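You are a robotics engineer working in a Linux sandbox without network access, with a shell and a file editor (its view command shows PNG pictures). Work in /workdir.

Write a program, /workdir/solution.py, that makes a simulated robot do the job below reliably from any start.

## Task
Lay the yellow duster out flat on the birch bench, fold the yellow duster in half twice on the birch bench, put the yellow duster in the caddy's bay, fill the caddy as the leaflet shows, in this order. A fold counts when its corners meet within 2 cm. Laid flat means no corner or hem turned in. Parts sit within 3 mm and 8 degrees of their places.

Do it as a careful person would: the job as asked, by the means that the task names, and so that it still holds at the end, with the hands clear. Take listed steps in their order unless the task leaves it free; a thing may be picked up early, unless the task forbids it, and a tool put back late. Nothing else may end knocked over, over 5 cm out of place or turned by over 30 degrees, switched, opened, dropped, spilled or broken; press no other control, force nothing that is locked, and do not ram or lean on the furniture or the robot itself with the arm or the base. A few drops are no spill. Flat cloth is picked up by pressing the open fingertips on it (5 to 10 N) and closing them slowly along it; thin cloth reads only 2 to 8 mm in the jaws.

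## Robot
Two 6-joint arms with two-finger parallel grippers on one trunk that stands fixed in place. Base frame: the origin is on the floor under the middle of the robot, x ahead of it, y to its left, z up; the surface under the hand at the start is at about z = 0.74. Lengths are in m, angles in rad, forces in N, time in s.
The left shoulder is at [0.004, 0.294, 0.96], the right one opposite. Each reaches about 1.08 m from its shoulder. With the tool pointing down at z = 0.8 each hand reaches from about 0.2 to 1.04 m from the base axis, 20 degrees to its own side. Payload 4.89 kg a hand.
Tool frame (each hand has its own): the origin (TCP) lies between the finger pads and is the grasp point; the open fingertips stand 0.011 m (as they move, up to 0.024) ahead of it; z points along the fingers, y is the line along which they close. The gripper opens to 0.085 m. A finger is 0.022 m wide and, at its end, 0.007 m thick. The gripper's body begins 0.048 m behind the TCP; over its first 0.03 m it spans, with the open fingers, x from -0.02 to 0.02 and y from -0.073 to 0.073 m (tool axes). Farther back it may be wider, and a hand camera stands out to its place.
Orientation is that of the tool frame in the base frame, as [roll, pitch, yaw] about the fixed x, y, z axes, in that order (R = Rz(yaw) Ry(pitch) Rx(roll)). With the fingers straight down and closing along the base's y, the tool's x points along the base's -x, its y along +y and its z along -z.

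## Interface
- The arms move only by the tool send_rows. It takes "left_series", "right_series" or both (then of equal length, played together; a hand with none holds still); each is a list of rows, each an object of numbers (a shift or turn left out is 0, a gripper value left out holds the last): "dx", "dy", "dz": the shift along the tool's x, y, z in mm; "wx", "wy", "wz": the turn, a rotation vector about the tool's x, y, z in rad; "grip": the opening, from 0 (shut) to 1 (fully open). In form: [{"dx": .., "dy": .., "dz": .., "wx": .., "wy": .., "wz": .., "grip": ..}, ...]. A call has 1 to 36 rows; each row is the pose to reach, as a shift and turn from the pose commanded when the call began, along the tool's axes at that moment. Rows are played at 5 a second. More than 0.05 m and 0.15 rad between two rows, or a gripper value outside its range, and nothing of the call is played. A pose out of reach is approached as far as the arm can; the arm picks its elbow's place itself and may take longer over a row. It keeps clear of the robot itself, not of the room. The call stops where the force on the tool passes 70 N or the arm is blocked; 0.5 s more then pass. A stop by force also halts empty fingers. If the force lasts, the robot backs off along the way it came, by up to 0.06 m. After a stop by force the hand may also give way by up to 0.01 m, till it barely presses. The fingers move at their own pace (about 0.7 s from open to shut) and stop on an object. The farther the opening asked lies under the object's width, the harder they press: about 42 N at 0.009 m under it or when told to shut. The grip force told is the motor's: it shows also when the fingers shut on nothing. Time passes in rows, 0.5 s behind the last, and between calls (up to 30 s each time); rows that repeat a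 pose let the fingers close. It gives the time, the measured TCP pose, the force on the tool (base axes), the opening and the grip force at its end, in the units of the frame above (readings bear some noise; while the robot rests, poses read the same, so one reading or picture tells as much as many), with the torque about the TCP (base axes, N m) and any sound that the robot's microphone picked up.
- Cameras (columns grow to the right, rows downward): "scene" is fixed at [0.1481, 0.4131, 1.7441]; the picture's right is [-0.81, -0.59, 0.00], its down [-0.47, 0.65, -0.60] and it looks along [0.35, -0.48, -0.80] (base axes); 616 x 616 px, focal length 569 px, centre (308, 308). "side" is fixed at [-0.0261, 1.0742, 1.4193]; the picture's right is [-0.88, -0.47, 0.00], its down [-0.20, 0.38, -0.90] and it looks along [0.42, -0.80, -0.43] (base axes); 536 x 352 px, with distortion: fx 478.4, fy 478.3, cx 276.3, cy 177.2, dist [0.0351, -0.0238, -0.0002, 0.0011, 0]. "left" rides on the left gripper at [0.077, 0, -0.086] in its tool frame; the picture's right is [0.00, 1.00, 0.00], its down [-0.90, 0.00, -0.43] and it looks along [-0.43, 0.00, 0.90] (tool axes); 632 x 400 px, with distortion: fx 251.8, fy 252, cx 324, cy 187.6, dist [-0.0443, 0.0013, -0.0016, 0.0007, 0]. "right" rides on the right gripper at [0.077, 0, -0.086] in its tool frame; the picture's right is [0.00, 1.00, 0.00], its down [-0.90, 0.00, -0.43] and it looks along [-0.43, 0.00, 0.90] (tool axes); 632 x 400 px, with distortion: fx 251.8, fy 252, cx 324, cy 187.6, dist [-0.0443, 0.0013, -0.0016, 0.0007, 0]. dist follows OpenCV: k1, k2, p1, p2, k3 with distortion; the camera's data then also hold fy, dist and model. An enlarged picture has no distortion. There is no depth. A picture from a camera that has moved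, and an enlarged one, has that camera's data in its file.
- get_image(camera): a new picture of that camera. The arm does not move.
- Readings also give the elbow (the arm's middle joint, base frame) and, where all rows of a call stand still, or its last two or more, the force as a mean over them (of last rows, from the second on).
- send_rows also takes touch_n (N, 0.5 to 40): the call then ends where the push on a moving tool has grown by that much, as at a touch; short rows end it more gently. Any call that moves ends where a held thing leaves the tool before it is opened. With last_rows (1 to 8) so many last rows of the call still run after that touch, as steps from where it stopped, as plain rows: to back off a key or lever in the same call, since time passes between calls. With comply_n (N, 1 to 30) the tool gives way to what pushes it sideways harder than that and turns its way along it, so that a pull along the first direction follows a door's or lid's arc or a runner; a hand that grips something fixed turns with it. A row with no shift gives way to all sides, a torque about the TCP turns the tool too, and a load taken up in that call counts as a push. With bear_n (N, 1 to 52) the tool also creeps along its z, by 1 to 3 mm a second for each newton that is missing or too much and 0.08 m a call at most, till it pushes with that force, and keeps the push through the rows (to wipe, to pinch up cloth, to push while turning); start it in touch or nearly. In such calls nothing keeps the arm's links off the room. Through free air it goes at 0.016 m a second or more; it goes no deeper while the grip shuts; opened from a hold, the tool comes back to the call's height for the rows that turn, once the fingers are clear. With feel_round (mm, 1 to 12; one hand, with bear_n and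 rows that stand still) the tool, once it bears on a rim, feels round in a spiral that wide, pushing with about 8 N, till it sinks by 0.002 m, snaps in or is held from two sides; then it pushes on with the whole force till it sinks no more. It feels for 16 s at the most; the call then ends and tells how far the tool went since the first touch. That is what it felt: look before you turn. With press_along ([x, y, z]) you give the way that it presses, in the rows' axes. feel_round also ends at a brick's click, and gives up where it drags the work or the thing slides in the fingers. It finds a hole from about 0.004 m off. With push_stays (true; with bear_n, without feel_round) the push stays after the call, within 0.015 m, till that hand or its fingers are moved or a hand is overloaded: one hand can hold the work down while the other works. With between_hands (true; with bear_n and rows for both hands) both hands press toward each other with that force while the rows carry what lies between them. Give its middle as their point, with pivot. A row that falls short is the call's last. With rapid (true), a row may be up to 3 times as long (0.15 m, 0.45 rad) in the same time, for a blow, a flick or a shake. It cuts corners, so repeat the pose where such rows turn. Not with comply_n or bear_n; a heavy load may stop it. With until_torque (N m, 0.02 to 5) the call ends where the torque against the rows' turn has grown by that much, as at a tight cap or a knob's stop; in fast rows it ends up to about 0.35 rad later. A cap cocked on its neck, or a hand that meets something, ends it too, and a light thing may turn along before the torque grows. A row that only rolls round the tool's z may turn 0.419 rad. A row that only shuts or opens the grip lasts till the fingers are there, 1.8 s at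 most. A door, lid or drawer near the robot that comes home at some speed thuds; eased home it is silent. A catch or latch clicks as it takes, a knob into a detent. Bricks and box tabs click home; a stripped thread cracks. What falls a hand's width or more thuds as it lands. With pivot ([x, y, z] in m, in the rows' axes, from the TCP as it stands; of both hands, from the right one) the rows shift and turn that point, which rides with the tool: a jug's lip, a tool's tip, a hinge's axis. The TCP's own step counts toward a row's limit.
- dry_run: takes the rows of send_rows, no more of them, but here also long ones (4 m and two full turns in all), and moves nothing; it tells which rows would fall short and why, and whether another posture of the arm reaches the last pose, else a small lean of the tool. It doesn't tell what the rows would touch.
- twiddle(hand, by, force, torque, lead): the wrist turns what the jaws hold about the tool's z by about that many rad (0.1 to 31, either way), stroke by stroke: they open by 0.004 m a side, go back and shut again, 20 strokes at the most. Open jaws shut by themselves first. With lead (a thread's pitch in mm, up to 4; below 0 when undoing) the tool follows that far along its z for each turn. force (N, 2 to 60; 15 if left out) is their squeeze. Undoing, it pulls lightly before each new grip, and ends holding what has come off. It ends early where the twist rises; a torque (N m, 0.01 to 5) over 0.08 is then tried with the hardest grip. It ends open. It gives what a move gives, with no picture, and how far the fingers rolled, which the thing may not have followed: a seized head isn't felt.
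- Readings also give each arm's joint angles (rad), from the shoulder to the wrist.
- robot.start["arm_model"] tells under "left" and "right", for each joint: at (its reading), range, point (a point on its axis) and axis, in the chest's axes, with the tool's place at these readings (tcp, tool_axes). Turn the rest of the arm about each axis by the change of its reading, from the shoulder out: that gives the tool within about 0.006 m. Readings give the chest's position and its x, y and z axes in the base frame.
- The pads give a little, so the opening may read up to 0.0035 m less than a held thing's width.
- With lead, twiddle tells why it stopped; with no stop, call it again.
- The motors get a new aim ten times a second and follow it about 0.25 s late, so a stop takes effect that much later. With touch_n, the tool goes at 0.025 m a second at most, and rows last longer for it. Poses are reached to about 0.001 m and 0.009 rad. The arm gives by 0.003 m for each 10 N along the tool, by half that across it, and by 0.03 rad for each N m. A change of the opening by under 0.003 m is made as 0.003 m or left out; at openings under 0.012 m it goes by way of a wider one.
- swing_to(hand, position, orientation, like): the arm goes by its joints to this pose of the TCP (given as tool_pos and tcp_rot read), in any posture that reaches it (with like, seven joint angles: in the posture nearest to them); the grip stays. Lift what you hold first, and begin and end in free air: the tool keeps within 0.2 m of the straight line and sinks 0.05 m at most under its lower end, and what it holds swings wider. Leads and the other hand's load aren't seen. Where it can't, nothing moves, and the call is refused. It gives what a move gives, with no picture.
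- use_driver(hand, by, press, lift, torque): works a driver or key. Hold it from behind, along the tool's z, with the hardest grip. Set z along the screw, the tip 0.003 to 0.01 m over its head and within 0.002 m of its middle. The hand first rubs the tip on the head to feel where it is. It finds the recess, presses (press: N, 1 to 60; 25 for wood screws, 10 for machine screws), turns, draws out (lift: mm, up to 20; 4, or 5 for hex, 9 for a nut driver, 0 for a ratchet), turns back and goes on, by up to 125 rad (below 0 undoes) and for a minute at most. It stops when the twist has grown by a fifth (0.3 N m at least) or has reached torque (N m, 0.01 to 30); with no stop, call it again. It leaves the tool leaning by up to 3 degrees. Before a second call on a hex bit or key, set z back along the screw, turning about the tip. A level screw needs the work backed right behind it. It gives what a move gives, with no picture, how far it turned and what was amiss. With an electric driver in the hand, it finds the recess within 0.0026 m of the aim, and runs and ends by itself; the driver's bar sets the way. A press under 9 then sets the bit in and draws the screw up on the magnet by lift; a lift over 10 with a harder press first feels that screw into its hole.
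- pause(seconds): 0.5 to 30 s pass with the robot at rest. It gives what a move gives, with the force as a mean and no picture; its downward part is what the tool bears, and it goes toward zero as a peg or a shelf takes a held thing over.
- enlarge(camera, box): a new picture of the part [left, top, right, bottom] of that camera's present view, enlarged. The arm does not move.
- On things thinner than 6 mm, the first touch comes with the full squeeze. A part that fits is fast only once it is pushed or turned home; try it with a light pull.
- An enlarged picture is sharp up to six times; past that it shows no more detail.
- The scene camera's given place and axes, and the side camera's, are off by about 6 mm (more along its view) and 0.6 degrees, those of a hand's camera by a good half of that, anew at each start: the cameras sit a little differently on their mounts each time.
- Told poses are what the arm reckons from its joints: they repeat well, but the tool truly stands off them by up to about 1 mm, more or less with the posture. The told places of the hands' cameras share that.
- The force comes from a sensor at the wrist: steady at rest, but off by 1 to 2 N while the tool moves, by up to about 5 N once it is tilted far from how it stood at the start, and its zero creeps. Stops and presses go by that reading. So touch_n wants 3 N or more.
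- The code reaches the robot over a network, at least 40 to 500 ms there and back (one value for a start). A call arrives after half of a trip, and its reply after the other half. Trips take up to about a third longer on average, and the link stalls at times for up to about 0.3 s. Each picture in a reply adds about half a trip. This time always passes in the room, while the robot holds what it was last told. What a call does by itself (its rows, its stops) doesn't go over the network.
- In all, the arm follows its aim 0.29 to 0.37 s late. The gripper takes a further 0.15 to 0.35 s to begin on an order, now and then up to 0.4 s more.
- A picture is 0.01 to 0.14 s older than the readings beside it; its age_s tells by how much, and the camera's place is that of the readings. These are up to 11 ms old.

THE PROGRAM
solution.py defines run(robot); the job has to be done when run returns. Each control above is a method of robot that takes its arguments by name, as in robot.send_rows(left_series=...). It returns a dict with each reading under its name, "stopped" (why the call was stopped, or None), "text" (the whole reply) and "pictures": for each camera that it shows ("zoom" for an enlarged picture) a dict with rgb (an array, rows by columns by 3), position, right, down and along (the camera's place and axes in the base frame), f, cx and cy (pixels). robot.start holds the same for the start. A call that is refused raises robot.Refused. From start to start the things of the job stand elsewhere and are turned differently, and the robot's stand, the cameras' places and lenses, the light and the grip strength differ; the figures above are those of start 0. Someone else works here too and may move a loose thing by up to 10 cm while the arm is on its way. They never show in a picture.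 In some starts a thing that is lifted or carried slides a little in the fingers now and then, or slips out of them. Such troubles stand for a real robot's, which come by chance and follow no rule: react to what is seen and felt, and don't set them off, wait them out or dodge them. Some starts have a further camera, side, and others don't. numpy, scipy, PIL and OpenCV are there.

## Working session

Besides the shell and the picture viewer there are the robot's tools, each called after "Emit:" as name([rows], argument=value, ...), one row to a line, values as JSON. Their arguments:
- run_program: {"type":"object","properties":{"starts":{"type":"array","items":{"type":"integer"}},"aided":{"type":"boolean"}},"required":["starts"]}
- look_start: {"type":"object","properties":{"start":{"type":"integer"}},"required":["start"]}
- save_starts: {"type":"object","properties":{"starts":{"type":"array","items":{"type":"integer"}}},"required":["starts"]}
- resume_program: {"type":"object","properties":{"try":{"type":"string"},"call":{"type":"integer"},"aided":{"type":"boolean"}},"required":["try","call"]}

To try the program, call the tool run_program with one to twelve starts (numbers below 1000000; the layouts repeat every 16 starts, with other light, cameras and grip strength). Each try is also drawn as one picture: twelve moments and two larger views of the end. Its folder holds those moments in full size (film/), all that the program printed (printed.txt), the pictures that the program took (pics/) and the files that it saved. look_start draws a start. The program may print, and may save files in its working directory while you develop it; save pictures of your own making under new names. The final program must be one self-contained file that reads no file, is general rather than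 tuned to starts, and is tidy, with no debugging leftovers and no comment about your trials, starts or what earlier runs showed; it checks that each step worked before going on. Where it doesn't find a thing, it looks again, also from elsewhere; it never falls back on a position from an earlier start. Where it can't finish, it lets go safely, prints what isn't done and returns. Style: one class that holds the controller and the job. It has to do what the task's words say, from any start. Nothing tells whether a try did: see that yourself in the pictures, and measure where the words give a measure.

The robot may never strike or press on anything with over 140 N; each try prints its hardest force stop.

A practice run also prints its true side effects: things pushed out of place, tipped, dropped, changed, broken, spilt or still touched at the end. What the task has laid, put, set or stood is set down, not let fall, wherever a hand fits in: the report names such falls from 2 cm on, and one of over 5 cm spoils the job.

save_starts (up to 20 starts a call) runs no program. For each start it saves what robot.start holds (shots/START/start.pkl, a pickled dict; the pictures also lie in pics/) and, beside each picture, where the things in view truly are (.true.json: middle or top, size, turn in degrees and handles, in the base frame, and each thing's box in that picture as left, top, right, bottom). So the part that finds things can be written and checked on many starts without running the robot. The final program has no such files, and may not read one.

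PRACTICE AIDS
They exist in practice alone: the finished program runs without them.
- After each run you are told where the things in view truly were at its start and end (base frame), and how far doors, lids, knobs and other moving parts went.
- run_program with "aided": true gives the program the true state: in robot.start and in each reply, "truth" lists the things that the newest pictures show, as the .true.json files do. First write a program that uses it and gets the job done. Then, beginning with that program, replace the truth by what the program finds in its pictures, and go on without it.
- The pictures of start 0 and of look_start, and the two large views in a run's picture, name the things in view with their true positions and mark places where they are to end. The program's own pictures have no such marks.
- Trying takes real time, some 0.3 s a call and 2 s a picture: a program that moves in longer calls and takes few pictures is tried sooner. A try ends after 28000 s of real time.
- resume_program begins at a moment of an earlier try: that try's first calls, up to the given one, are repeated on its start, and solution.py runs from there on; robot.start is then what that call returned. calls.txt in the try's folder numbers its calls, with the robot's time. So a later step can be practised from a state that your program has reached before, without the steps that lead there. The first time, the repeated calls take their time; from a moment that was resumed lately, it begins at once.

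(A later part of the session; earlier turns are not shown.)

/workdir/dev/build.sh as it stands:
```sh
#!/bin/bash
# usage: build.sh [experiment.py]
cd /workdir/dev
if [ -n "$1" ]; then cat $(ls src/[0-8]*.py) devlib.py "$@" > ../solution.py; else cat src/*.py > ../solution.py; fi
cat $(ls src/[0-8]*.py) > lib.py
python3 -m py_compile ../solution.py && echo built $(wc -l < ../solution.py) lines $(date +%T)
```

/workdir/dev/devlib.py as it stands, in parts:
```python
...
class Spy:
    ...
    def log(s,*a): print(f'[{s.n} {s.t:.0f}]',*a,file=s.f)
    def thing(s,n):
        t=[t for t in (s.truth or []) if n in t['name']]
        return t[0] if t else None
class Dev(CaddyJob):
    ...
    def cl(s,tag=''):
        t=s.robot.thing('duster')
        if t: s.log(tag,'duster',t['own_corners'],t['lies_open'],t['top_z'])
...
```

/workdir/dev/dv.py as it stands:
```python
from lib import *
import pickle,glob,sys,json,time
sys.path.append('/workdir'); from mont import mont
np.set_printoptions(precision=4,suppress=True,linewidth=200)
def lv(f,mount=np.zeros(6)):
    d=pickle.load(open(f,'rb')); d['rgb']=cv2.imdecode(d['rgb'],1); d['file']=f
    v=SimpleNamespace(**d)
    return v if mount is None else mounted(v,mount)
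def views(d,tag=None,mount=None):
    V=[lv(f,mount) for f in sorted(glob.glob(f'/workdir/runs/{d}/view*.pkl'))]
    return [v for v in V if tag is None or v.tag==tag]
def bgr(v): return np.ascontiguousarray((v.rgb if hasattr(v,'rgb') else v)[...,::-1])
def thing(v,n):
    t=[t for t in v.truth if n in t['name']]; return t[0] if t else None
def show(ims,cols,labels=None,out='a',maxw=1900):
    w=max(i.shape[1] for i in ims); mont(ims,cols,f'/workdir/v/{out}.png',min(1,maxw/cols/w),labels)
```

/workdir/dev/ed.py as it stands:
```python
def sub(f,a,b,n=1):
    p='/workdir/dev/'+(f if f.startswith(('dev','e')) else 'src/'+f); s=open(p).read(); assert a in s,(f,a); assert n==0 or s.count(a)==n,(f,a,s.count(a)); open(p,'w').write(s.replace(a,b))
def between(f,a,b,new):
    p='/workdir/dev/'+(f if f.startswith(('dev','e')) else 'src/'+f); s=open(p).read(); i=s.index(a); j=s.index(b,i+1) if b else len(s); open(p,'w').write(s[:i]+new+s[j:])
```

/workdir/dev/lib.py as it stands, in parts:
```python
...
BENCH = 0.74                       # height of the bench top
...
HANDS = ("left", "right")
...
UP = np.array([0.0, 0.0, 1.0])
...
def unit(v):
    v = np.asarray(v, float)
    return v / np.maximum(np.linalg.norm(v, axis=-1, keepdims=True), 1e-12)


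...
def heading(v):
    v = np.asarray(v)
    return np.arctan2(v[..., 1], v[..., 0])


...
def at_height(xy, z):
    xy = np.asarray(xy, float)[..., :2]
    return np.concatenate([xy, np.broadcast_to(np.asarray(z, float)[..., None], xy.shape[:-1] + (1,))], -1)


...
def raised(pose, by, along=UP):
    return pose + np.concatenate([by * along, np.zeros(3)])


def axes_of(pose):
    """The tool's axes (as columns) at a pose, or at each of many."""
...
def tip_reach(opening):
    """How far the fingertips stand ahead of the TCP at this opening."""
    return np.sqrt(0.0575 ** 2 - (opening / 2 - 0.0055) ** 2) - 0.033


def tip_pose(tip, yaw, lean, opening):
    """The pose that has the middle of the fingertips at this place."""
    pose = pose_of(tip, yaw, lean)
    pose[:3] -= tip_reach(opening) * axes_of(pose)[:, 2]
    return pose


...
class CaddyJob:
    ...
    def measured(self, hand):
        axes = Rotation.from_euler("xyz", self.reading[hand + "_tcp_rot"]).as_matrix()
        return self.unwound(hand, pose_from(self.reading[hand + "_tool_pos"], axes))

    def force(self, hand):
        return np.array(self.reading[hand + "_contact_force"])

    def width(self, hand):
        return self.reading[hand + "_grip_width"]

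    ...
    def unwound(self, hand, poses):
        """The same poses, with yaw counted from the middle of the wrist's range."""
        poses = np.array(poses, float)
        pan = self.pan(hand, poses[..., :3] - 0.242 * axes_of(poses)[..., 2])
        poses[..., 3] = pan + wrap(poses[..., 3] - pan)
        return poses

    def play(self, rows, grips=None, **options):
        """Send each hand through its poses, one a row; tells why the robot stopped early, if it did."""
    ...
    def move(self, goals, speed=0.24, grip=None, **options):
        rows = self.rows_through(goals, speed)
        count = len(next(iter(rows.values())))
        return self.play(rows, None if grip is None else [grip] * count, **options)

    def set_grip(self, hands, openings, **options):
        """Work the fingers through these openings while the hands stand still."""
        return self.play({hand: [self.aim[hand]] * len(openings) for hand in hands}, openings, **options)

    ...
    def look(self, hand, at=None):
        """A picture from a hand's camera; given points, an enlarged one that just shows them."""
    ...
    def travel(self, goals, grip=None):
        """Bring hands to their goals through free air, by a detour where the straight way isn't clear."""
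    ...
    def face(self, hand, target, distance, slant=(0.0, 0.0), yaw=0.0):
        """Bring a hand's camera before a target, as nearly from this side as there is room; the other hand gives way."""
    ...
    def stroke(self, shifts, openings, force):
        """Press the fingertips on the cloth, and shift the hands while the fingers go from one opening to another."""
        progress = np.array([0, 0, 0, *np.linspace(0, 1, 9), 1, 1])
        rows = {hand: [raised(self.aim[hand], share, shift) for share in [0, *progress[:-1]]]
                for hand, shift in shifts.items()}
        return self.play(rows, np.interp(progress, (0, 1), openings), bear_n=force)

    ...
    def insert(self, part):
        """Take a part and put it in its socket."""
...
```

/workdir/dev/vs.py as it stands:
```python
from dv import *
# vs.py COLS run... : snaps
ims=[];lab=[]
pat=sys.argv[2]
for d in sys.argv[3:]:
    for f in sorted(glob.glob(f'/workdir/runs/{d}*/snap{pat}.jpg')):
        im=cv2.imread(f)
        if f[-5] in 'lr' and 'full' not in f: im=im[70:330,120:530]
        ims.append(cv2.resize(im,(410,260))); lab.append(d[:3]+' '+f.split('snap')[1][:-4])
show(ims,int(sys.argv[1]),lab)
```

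View /workdir/v/a.png

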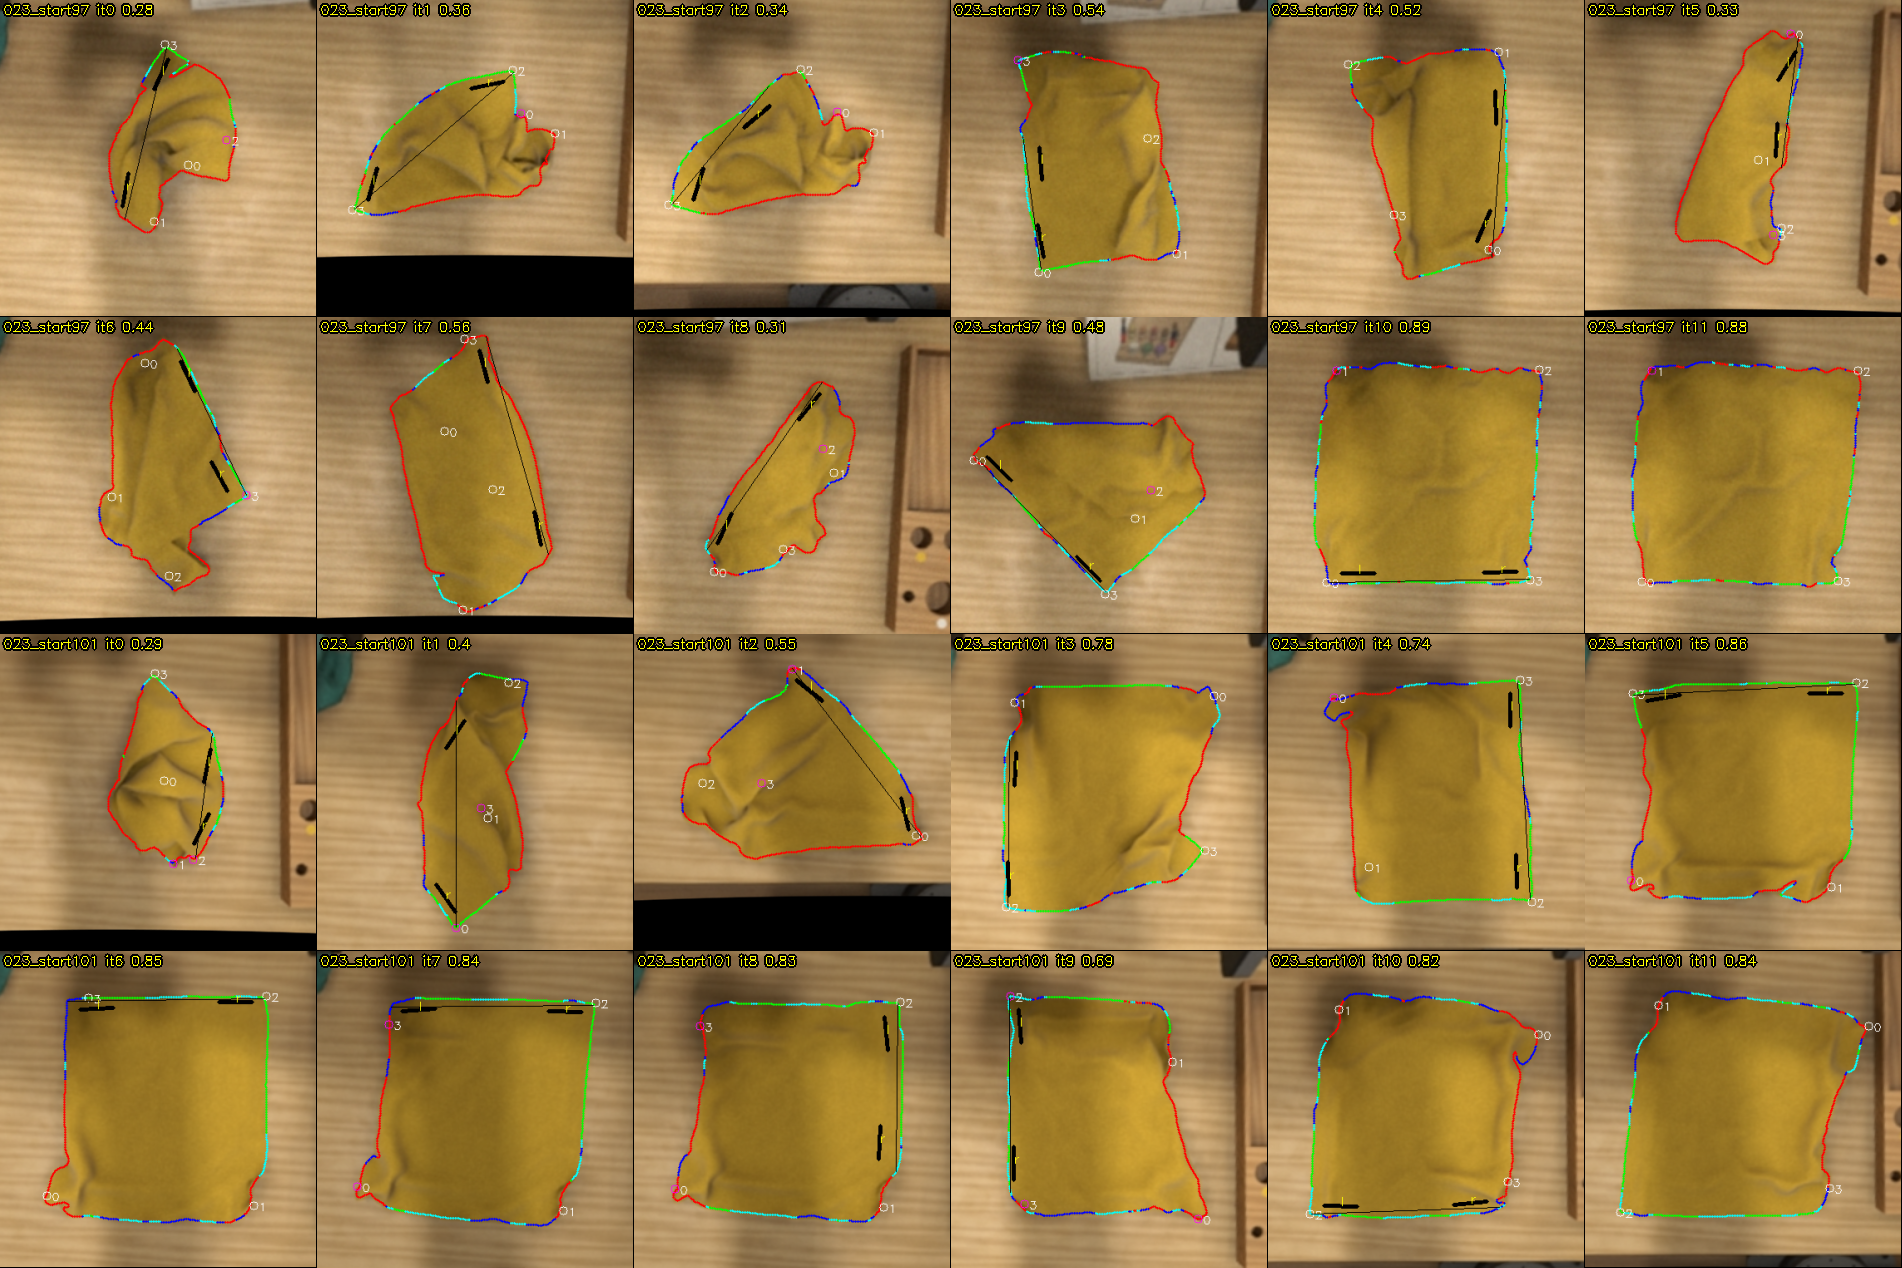

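```bash
cd /workdir/dev; python3 vc.py 6 023_start104 023_start106 2>&1 | tail -3; sed -n '/it5/,$p' ../runs/023_start104/log.txt | cut -c1-260
```

```text
[134 364] SHAPE it5 stage 0 area 0.925 rect [0.275 0.275] sides [0.251 0.269 0.27  0.25 ] diag [0.379 0.356] h98 0.012 TRUE open 0.95 half 0.271 quarter 0.382 top 0.756 cz 0.743 bay 0
[134 364] plan cost 1.8714919293735726 splay {'left': 0, 'right': 0} first 1.5914671461997694 line 1.5707963267948957 drag 0.0 [0.525  0.2855 0.752 ]
[137 381] pinched [0.002, 0.0096]
[139 386] stretch 0.22238402850958092 0.33238402850958104 0.24788467760184107 [-0.9 -1.6  1. ] [-0.1  2.2  0.5]
[140 387] hang True [0.002, 0.0096]
[155 417] SHAPE it6 stage 1 area 0.483 rect [0.138 0.288] sides [0.275 0.123 0.283 0.116] diag [0.3   0.307] h98 0.014 TRUE open 0.50 half 0.023 quarter 0.285 top 0.756 cz 0.745 bay 0
[155 417] plan cost 1.8966470820329053 splay {'left': 0, 'right': 0.25} first 3.1359188584500517 line 1.9198621771937625 drag 0.34906585039886595 [0.5365 0.2453 0.752 ]
[158 432] pinched [0.002, 0.0092]
[159 434]    ! send_rows ['stopped in row 3 (right hand): the force on the tool passed its limit at 88 N (the readings are from after the stop) (hand on the other arm); the commanded pose is now th']
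[159 434] hang False [0.0016, 0.0024]
[162 443]    ! send_rows ['right hand out of reach, approached as far as the arm can: row 5 (row 5: joint 3 at its end (1 is at the shoulder); short by 0.006 m and 0.0 rad)']
[163 449] ERR Traceback (most recent call last):
  File "solution.py", line 1746, in run
    d=j.see_duster(); T=j.shape_log(d,'%s stage %d'%(j.tag,done))
  File "solution.py", line 1243, in see_duster
    self.face("left", at_height(near, BENCH), 0.46)
    ~~~~~~~~~^^^^^^^^^^^^^^^^^^^^^^^^^^^^^^^^^^^^^^
  File "solution.py", line 989, in face
    self.travel({other: self.parked(other)})
    ~~~~~~~~~~~^^^^^^^^^^^^^^^^^^^^^^^^^^^^^
  File "solution.py", line 980, in travel
    raise RuntimeError(f"the arm didn't get to its goal: {stopped or 'out of reach'}")
RuntimeError: the arm didn't get to its goal: out of reach
```

View /workdir/v/a.png

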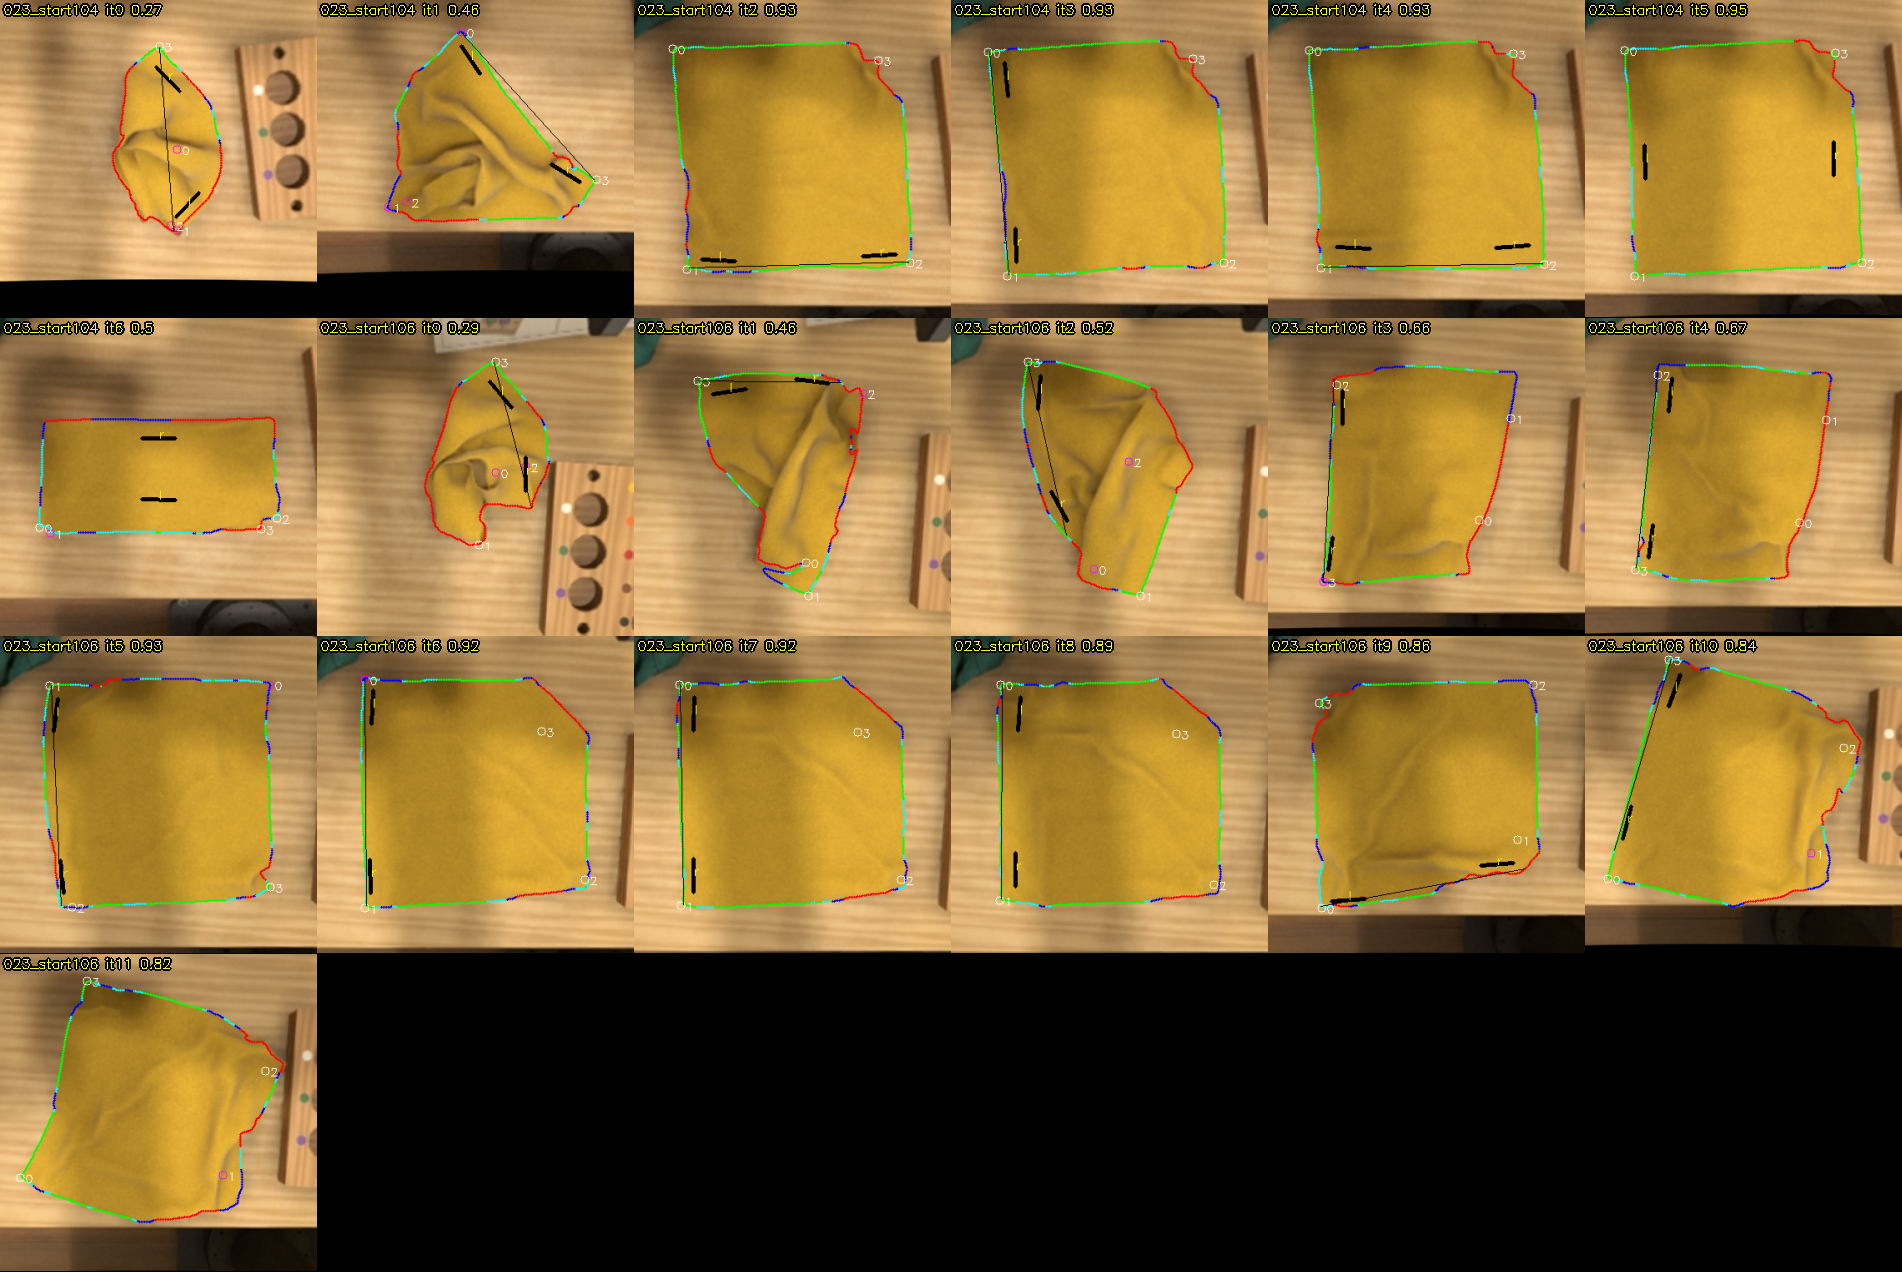

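```bash
cd /workdir/runs; for d in 023_* 016_*; do grep -B3 "hang False" $d/log.txt | grep -E "pinched|hang False" | sed 's/^\[[0-9 ]*\]//' | tr '\n' ' '; echo; done; grep -h -E "other arm" 023*/log.txt | cut -c1-230; grep -B4 -h "would meet the other arm" 023*/log.txt | grep plan | cut -c1-200
```

```text
 pinched [0.0077, 0.008]  hang False [0.0073, 0.0]  pinched [0.0073, 0.0073]  hang False [0.0, 0.0]  pinched [0.0178, 0.0175]  hang False [0.0171, 0.0157]  pinched [0.0066, 0.0028]  hang False [0.0, 0.0024]  pinched [0.0073, 0.0077]  hang False [0.0, 0.0021] 

 pinched [0.002, 0.0092]  hang False [0.0016, 0.0024] 


 pinched [0.002, 0.0076]  hang False [0.002, 0.0]  pinched [0.0064, 0.0072]  hang False [0.002, 0.0] 
 pinched [0.0076, 0.0072]  hang False [0.0016, 0.0]  pinched [0.008, 0.0028]  hang False [0.0, 0.002]  pinched [0.0028, 0.008]  hang False [0.0024, 0.0] 
 pinched [0.008, 0.0019]  hang False [0.0, 0.0019]  pinched [0.0026, 0.0067]  hang False [0.0026, 0.0] 
 pinched [0.002, 0.0067]  hang False [0.002, 0.0]  pinched [0.0067, 0.002]  hang False [0.0, 0.002]  pinched [0.0075, 0.0027]  hang False [0.0, 0.0027] 
 pinched [0.0073, 0.0073]  hang False [0.002, 0.0]  pinched [0.0075, 0.0065]  hang False [0.0, 0.0025] 



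 pinched [0.01, 0.0064]  hang False [0.0096, 0.0] 
 pinched [0.0029, 0.0081]  hang False [0.0029, 0.0]  pinched [0.0064, 0.0087]  hang False [0.0, 0.002]  pinched [0.0104, 0.0067]  hang False [0.0104, 0.0] 


 pinched [0.0081, 0.0025]  hang False [0.0, 0.0025] 
[159 434]    ! send_rows ['stopped in row 3 (right hand): the force on the tool passed its limit at 88 N (the readings are from after the stop) (hand on the other arm); the commanded pose is now th']
[45 104]    ! send_rows ['left hand out of reach, approached as far as the arm can: row 8 (row 8: the arm would meet the other arm; short by 0.018 m and 0.052 rad)', 'right hand out of reach, approached as far as the arm can: row 
[46 109]    ! send_rows ['right hand out of reach, approached as far as the arm can: row 18 (row 18: the arm would meet the other arm; short by 0.004 m and 0.035 rad)']
[184 494]    ! send_rows ['right hand out of reach, approached as far as the arm can: row 8 (row 8: the arm would meet the other arm; short by 0.013 m and 0.035 rad)']
[185 498]    ! send_rows ['stopped in row 19 (left hand): the arm was blocked (arm near the other arm); the commanded pose is now the measured one']
[186 499]    ! send_rows ['stopped in row 1 (left hand): the arm was blocked (arm near the other arm); the commanded pose is now the measured one']
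[187 499]    ! send_rows ['stopped in row 1 (left hand): the arm was blocked (arm near the other arm); the commanded pose is now the measured one']
[188 500]    ! send_rows ['right hand out of reach, approached as far as the arm can: row 1 (row 1: the arm would meet the other arm; short by 0.01 m and 0.052 rad)']
[190 508]    ! send_rows ['hardest press of base, trunk or arm so far: 48 N', 'stopped in row 1 (left hand): the arm was blocked (arm near the other arm); the commanded pose is now the measured one']
[105 272]    ! send_rows ['left hand out of reach, approached as far as the arm can: row 3 (row 3: the arm would meet the other arm; short by 0.01 m and 0.052 rad)', 'right hand out of reach, approached as far as the arm can: row 
[41 81] plan cost 0.6616609199283838 splay {'left': 0, 'right': 0.45} first -0.3375082728470229 line 1.5707963267948966 drag 3.141592653589793 [0.3305 0.3825 0.746 ]
[180 471] plan cost 0.6513892687473865 splay {'left': 0, 'right': 0.45} first -0.33085063892074035 line 1.5707963267948963 drag -1.1102230246251565e-16 [0.7265 0.2435 0.746 ]
[100 249] plan cost 1.4781280743217784 splay {'left': 0, 'right': 0.6} first -0.46152107269962306 line 1.4207963267948966 drag -0.15000000000000008 [0.7027 0.3134 0.746 ]
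```

```bash
cd /workdir/dev; grep SHAPE ../runs/023_start104/log.txt | cut -c1-40; cat > e13.py <<'E'
def snap(j,tag,hands=HANDS):
    for h in hands:
        cv2.imwrite('snap%03d_%s_%s.jpg'%(j.robot.n,tag,h[0]),j.robot.get_image(camera=h)['pictures'][h]['rgb'][...,::-1])
def state(j): return ' '.join('%s z%.1f F%.1f w%.1f'%(h[0],(j.measured(h)[2]+tip_reach(j.width(h))*-axes_of(j.measured(h))[2,2]*-1*-1*-1-BENCH)*1000,j.force(h)[2],j.width(h)*1000) for h in HANDS)
def close(j,v,w):
    H=HANDS; out=[]
    if v=='cur': j.stroke(dict.fromkeys(H,0*UP),(w,0),7); return out
    F={'b12':12,'b4':4,'p12':12,'b20':20}.get(v,7)
    j.set_grip(H,[w]*6,bear_n=F); out.append(state(j))
    G=[*np.linspace(w,0,9)[1:],0]
    if v=='steps':
        for a,b in zip(np.linspace(w,0,5),np.linspace(w,0,5)[1:]):
            j.set_grip(H,[a,a,(a+b)/2,b],bear_n=F); out.append(state(j))
    elif v in('p7','p12','fast'):
        G=[0,0,0] if v=='fast' else G
        j.play({h:[raised(j.aim[h],(tip_reach(g)-tip_reach(w))-F*0.0003*j.give) for g in G] for h in H},G)
    elif v=='twist':
        j.play({h:[j.aim[h]+np.array([0,0,0,.4*(1-g/w),0,0]) for g in G] for h in H},G,bear_n=F)
    elif v=='slow':
        j.set_grip(H,[*np.linspace(w,0,15)[1:],0],bear_n=F)
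    else: j.set_grip(H,G,bear_n=F)
    return out
def run(robot):
    j=Dev(robot,'023_start104',CALL); j.give=1
    def C(): return np.array(j.robot.thing('duster')['own_corners'])
    try:
        V=['cur','b7','b12','b4','steps','p7','fast','w70','twist','lean']
        for rep,f in enumerate((.5,.3,.7)):
            for n,v in enumerate(V):
                if n%5==0:
                    j.face('left',at_height(j.duster,BENCH),.46); j.look('left'); j.cl(); c=C()[:,:2]
                    far=(c[0]-c[1]); L=c[1]+f*far; R=c[2]+f*far; u=unit(R-L)
                w=.07 if v=='w70' else .05; ln=.3 if v=='lean' else 0; d=np.array([n%5*.006-.012,0])
                P={'left':tip_pose(at_height(L+d+.014*u,BENCH+.005),heading(u),ln*u,w),'right':tip_pose(at_height(R+d-.014*u,BENCH+.005),heading(-u),-ln*u,w)}
                P={h:j.unwound(h,p) for h,p in P.items()}
                if n%5==0: j.travel({h:raised(p,.03) for h,p in P.items()},w)
                else: j.move({h:raised(p,.015) for h,p in P.items()},grip=w)
                j.move(P,.08); out=close(j,v,w); s=state(j); low=dict(j.aim)
                j.move({h:raised(j.aim[h],.035) for h in HANDS},.1); j.log(v,'|'.join(out),'=>',s,' lifted',j.width('left'),j.width('right'))
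                if rep==0: snap(j,v)
                j.move({h:raised(low[h],.002) for h in HANDS},.1); j.stroke(dict.fromkeys(HANDS,0*UP),(0,w+.012),5); j.move({h:raised(j.aim[h],.02) for h in HANDS},.1)
    except Exception as e:
        import traceback; j.log('ERR',traceback.format_exc())
E
sed -i 's/+tip_reach(j.width(h))\*-axes_of(j.measured(h))\[2,2\]\*-1\*-1\*-1\*-1\*-1\*-1//; s/+tip_reach(j.width(h))\*-axes_of(j.measured(h))\[2,2\]\*-1\*-1\*-1/+tip_reach(j.width(h))*axes_of(j.measured(h))[2,2]/' e13.py; grep -n "def state" e13.py
```

```text
[41 85] SHAPE it0 stage 0 area 0.252 rec
[62 151] SHAPE it1 stage 0 area 0.432 re
[83 214] SHAPE it2 stage 0 area 0.900 re
[100 263] SHAPE it3 stage 0 area 0.897 r
[117 311] SHAPE it4 stage 0 area 0.899 r
[134 364] SHAPE it5 stage 0 area 0.925 r
[155 417] SHAPE it6 stage 1 area 0.483 r
4:def state(j): return ' '.join('%s z%.1f F%.1f w%.1f'%(h[0],(j.measured(h)[2]+tip_reach(j.width(h))*axes_of(j.measured(h))[2,2]-BENCH)*1000,j.force(h)[2],j.width(h)*1000) for h in HANDS)
```

```bash
cd /workdir/dev; cat > /tmp/p.py <<'E'
import sys; sys.path.insert(0,'/workdir/dev')
from ed import *
between('e13.py',"    j.set_grip(H,[w]*6","def run",'''    G=[*np.linspace(w,0,9)[1:],0]
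    if v=='steps':
        for a,b in zip(np.linspace(w,0,5),np.linspace(w,0,5)[1:]):
            j.set_grip(H,[a]*(8 if a==w else 4)+[(a+b)/2,b],bear_n=F); out.append(state(j))
    elif v in('p7','p12','fast'):
        j.set_grip(H,[w]*8,bear_n=F); out.append(state(j))
        G=[w,w]+([0,0,0] if v=='fast' else G)
        j.play({h:[raised(j.aim[h],(tip_reach(g)-tip_reach(w))-F*0.0003*j.give) for g in G] for h in H},G)
    elif v=='twist':
        G=[w]*8+G; j.play({h:[j.aim[h]+np.array([0,0,0,.4*(1-g/w),0,0]) for g in G] for h in H},G,bear_n=F)
    else: j.set_grip(H,[w]*8+G,bear_n=F)
    return out
''')
sub('e13.py','CALL','83')
E
python3 /tmp/p.py; ./build.sh e13.py
```

```text
built 1778 lines 18:57:18
```

Emit:
resume_program(try="023_start104", call=83, aided=true)

```text
start 104: the program ran to its end; ended at 960 s after 262 calls; force stops 0; side effects: none; picture: runs/024_start104/film.png
truly, at the start (base frame, m): yellow duster middle [0.491, 0.196, 0.756], its own corners [[0.501, 0.173, 0.751], [0.404, 0.172, 0.764], [0.41, 0.18, 0.758], [0.625, 0.194, 0.741]], 27% lying open; birch bench top [0.735, -0.03, 0.74], turned 90.0 degrees; caddy's bay top [0.549, -0.137, 0.747], turned -173.0 degrees; finishing caddy middle [0.541, -0.07, 0.754], turned -173.0 degrees; pine stain bottle middle [0.647, -0.507, 0.752], turned 5.0 degrees; cherry stain bottle middle [0.652, -0.28, 0.783], turned 148.0 degrees; mahogany stain bottle middle [0.487, -0.347, 0.783], turned 131.0 degrees; walnut stain bottle middle [0.508, -0.299, 0.783], turned -49.0 degrees; ebony stain bottle middle [0.562, -0.372, 0.783], turned -19.0 degrees; clear wax jar middle [0.391, -0.518, 0.759], turned 180.0 degrees; dark wax jar middle [0.488, -0.465, 0.772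], turned 72.0 degrees; gilt cream jar middle [0.413, -0.377, 0.772], turned -62.0 degrees; stubby wax brush middle [0.63, -0.338, 0.81], turned -90.0 degrees; stubby wax brush middle [0.63, -0.402, 0.81], turned -90.0 degrees; stain board middle [0.525, -0.37, 0.756], turned -90.0 degrees; caddy leaflet middle [0.857, -0.029, 0.873], turned -81.0 degrees
truly, at the end (base frame, m): yellow duster middle [0.564, 0.313, 0.748], its own corners [[0.556, 0.488, 0.751], [0.5, 0.374, 0.742], [0.553, 0.132, 0.741], [0.68, 0.284, 0.754]], 50% lying open; birch bench top [0.735, -0.03, 0.74], turned 90.0 degrees; caddy's bay top [0.549, -0.137, 0.747], turned -173.0 degrees; finishing caddy middle [0.541, -0.07, 0.754], turned -173.0 degrees; pine stain bottle middle [0.647, -0.507, 0.752], turned 5.0 degrees; cherry stain bottle middle [0.652, -0.28, 0.783], turned 148.0 degrees; mahogany stain bottle middle [0.487, -0.347, 0.783], turned 131.0 degrees; walnut stain bottle middle [0.508, -0.299, 0.783], turned -49.0 degrees; ebony stain bottle middle [0.562, -0.372, 0.783], turned -19.0 degrees; clear wax jar middle [0.391, -0.518, 0.759], turned 180.0 degrees; dark wax jar middle [0.488, -0.465, 0.772], turned 72.0 degrees; gilt cream jar middle [0.413, -0.377, 0.772], turned -62.0 degrees; stubby wax brush middle [0.63, -0.338, 0.81], turned -90.0 degrees; stubby wax brush middle [0.63, -0.402, 0.81], turned -90.0 degrees; teal t-shirt middle [0.703, 0.495, 0.774], its own corners (two of the hem, then the upper outer ends) [[0.772, 0.495, 0.742], [0.716, 0.495, 0.741], [0.675, 0.589, 0.741], [0.762, 0.413, 0.745]], the middle of its top edge [0.612, 0.501, 0.741], 21% lying open; caddy leaflet middle [0.857, -0.029, 0.873], turned -81.0 degrees
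```

```bash
cd /workdir; cut -c1-330 runs/024*/log.txt; cd dev; python3 vs.py 4 '*' 024
```

```text
[2 217]  duster [[0.634, 0.414, 0.742], [0.369, 0.397, 0.741], [0.377, 0.129, 0.741], [0.62, 0.167, 0.741]] 0.93 0.757
[6 233] cur  => l z1.1 F1.4 w2.0 r z1.1 F7.0 w9.6  lifted 0.002 0.0024
[15 253] b7  => l z0.9 F6.1 w2.4 r z2.3 F7.3 w8.0  lifted 0.0024 0.0028
[24 281] b12  => l z1.5 F11.8 w7.2 r z1.1 F10.5 w8.8  lifted 0.0024 0.0028
[33 304] b4  => l z2.1 F3.8 w6.4 r z1.0 F3.4 w2.8  lifted 0.0024 0.0028
[45 335] steps l z1.5 F7.5 w36.0 r z1.1 F7.9 w35.6|l z1.7 F6.0 w22.8 r z0.9 F8.4 w24.8|l z1.6 F5.4 w11.2 r z1.0 F6.9 w12.0|l z1.6 F7.5 w4.4 r z1.1 F6.4 w2.4 => l z1.6 F7.5 w4.4 r z1.1 F6.4 w2.4  lifted 0.004 0.0024
[53 352]  duster [[0.605, 0.413, 0.742], [0.42, 0.395, 0.741], [0.428, 0.129, 0.741], [0.621, 0.172, 0.741]] 0.68 0.77
[58 368] p7 l z1.4 F6.6 w50.8 r z1.6 F5.9 w50.4 => l z1.2 F13.5 w2.8 r z1.4 F10.1 w2.8  lifted 0.002 0.0028
[68 385] fast l z1.5 F7.0 w50.8 r z1.6 F6.7 w50.4 => l z1.3 F12.8 w2.4 r z1.5 F12.1 w7.2  lifted 0.0024 0.0028
[77 411] w70  => l z1.8 F5.5 w2.8 r z1.8 F6.3 w8.0  lifted 0.0024 0.0024
[86 433] twist  => l z1.3 F8.3 w3.2 r z1.2 F6.2 w4.4  lifted 0.0032 0.0028
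[95 455] lean  => l z3.9 F7.2 w11.6 r z4.0 F7.8 w4.4  lifted 0.0116 0.0028
[103 474]  duster [[0.594, 0.429, 0.743], [0.492, 0.398, 0.741], [0.456, 0.143, 0.741], [0.641, 0.181, 0.745]] 0.51 0.773
[107 492] cur  => l z1.2 F8.5 w6.4 r z1.1 F6.9 w6.0  lifted 0.0028 0.0016
[114 508] b7  => l z0.6 F3.2 w10.8 r z0.9 F7.6 w2.0  lifted 0.0104 0.002
[121 534] b12  => l z2.0 F2.0 w6.8 r z0.8 F13.3 w2.0  lifted 0.0032 0.002
[128 555] b4  => l z2.2 F3.5 w3.2 r z1.1 F3.6 w2.0  lifted 0.0032 0.002
[138 579] steps l z1.3 F5.8 w36.0 r z0.5 F7.6 w38.8|l z1.2 F8.2 w22.8 r z0.6 F6.1 w22.8|l z1.3 F6.9 w10.4 r z0.6 F8.1 w10.4|l z1.1 F17.1 w3.2 r z0.7 F5.9 w2.0 => l z1.1 F17.1 w3.2 r z0.7 F5.9 w2.0  lifted 0.0032 0.002
[144 599]  duster [[0.562, 0.439, 0.753], [0.467, 0.383, 0.751], [0.51, 0.124, 0.742], [0.649, 0.222, 0.751]] 0.47 0.773
[149 620] p7 l z1.1 F6.6 w50.4 r z1.4 F6.8 w50.8 => l z1.0 F4.6 w6.8 r z1.2 F10.1 w2.4  lifted 0.0064 0.0024
[157 637] fast l z1.3 F6.4 w50.8 r z0.7 F6.8 w50.8 => l z1.5 F13.1 w7.2 r z1.0 F12.0 w2.4  lifted 0.0036 0.0024
[164 656] w70  => l z1.0 F3.3 w4.0 r z1.5 F6.6 w2.8  lifted 0.004 0.0028
[171 673] twist  => l z1.3 F8.3 w5.2 r z1.1 F8.0 w2.8  lifted 0.0052 0.0028
[178 696] lean  => l z5.1 F7.9 w4.4 r z2.9 F7.0 w2.0  lifted 0.004 0.002
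[184 718]  duster [[0.557, 0.467, 0.747], [0.482, 0.385, 0.741], [0.536, 0.145, 0.741], [0.658, 0.239, 0.746]] 0.47 0.775
[188 741] cur  => l z0.7 F7.0 w4.4 r z1.3 F6.6 w9.2  lifted 0.0028 0.0036
[195 766] b7  => l z0.8 F2.8 w2.4 r z1.3 F6.3 w7.2  lifted 0.0024 0.0072
[202 788] b12  => l z0.8 F11.6 w2.4 r z1.4 F12.3 w10.8  lifted 0.0024 0.0108
[209 806] b4  => l z0.9 F4.1 w2.4 r z1.1 F4.2 w2.4  lifted 0.0024 0.0024
[219 830] steps l z0.7 F8.8 w38.4 r z1.0 F8.0 w36.4|l z0.6 F6.2 w22.0 r z0.9 F7.9 w23.6|l z0.5 F6.0 w9.6 r z1.0 F7.5 w10.4|l z0.8 F6.6 w2.4 r z0.9 F7.0 w2.8 => l z0.8 F6.6 w2.4 r z0.9 F7.0 w2.8  lifted 0.0024 0.0028
[225 850]  duster [[0.548, 0.476, 0.741], [0.487, 0.385, 0.744], [0.521, 0.143, 0.742], [0.679, 0.269, 0.754]] 0.5 0.77
[230 871] p7 l z0.9 F5.5 w50.8 r z1.1 F8.1 w50.8 => l z0.9 F13.4 w2.0 r z1.0 F12.2 w6.0  lifted 0.002 0.002
[238 887] fast l z0.7 F7.1 w50.4 r z1.6 F6.3 w50.8 => l z0.6 F8.3 w3.2 r z0.9 F10.7 w2.4  lifted 0.0032 0.0024
[245 905] w70  => l z0.8 F8.4 w2.4 r z1.1 F6.7 w2.0  lifted 0.0024 0.002
[252 922] twist  => l z0.6 F9.5 w3.6 r z1.5 F8.3 w4.0  lifted 0.0036 0.0016
[259 948] lean  => l z3.8 F6.8 w2.8 r z4.4 F7.1 w6.0  lifted 0.0028 0.002
```

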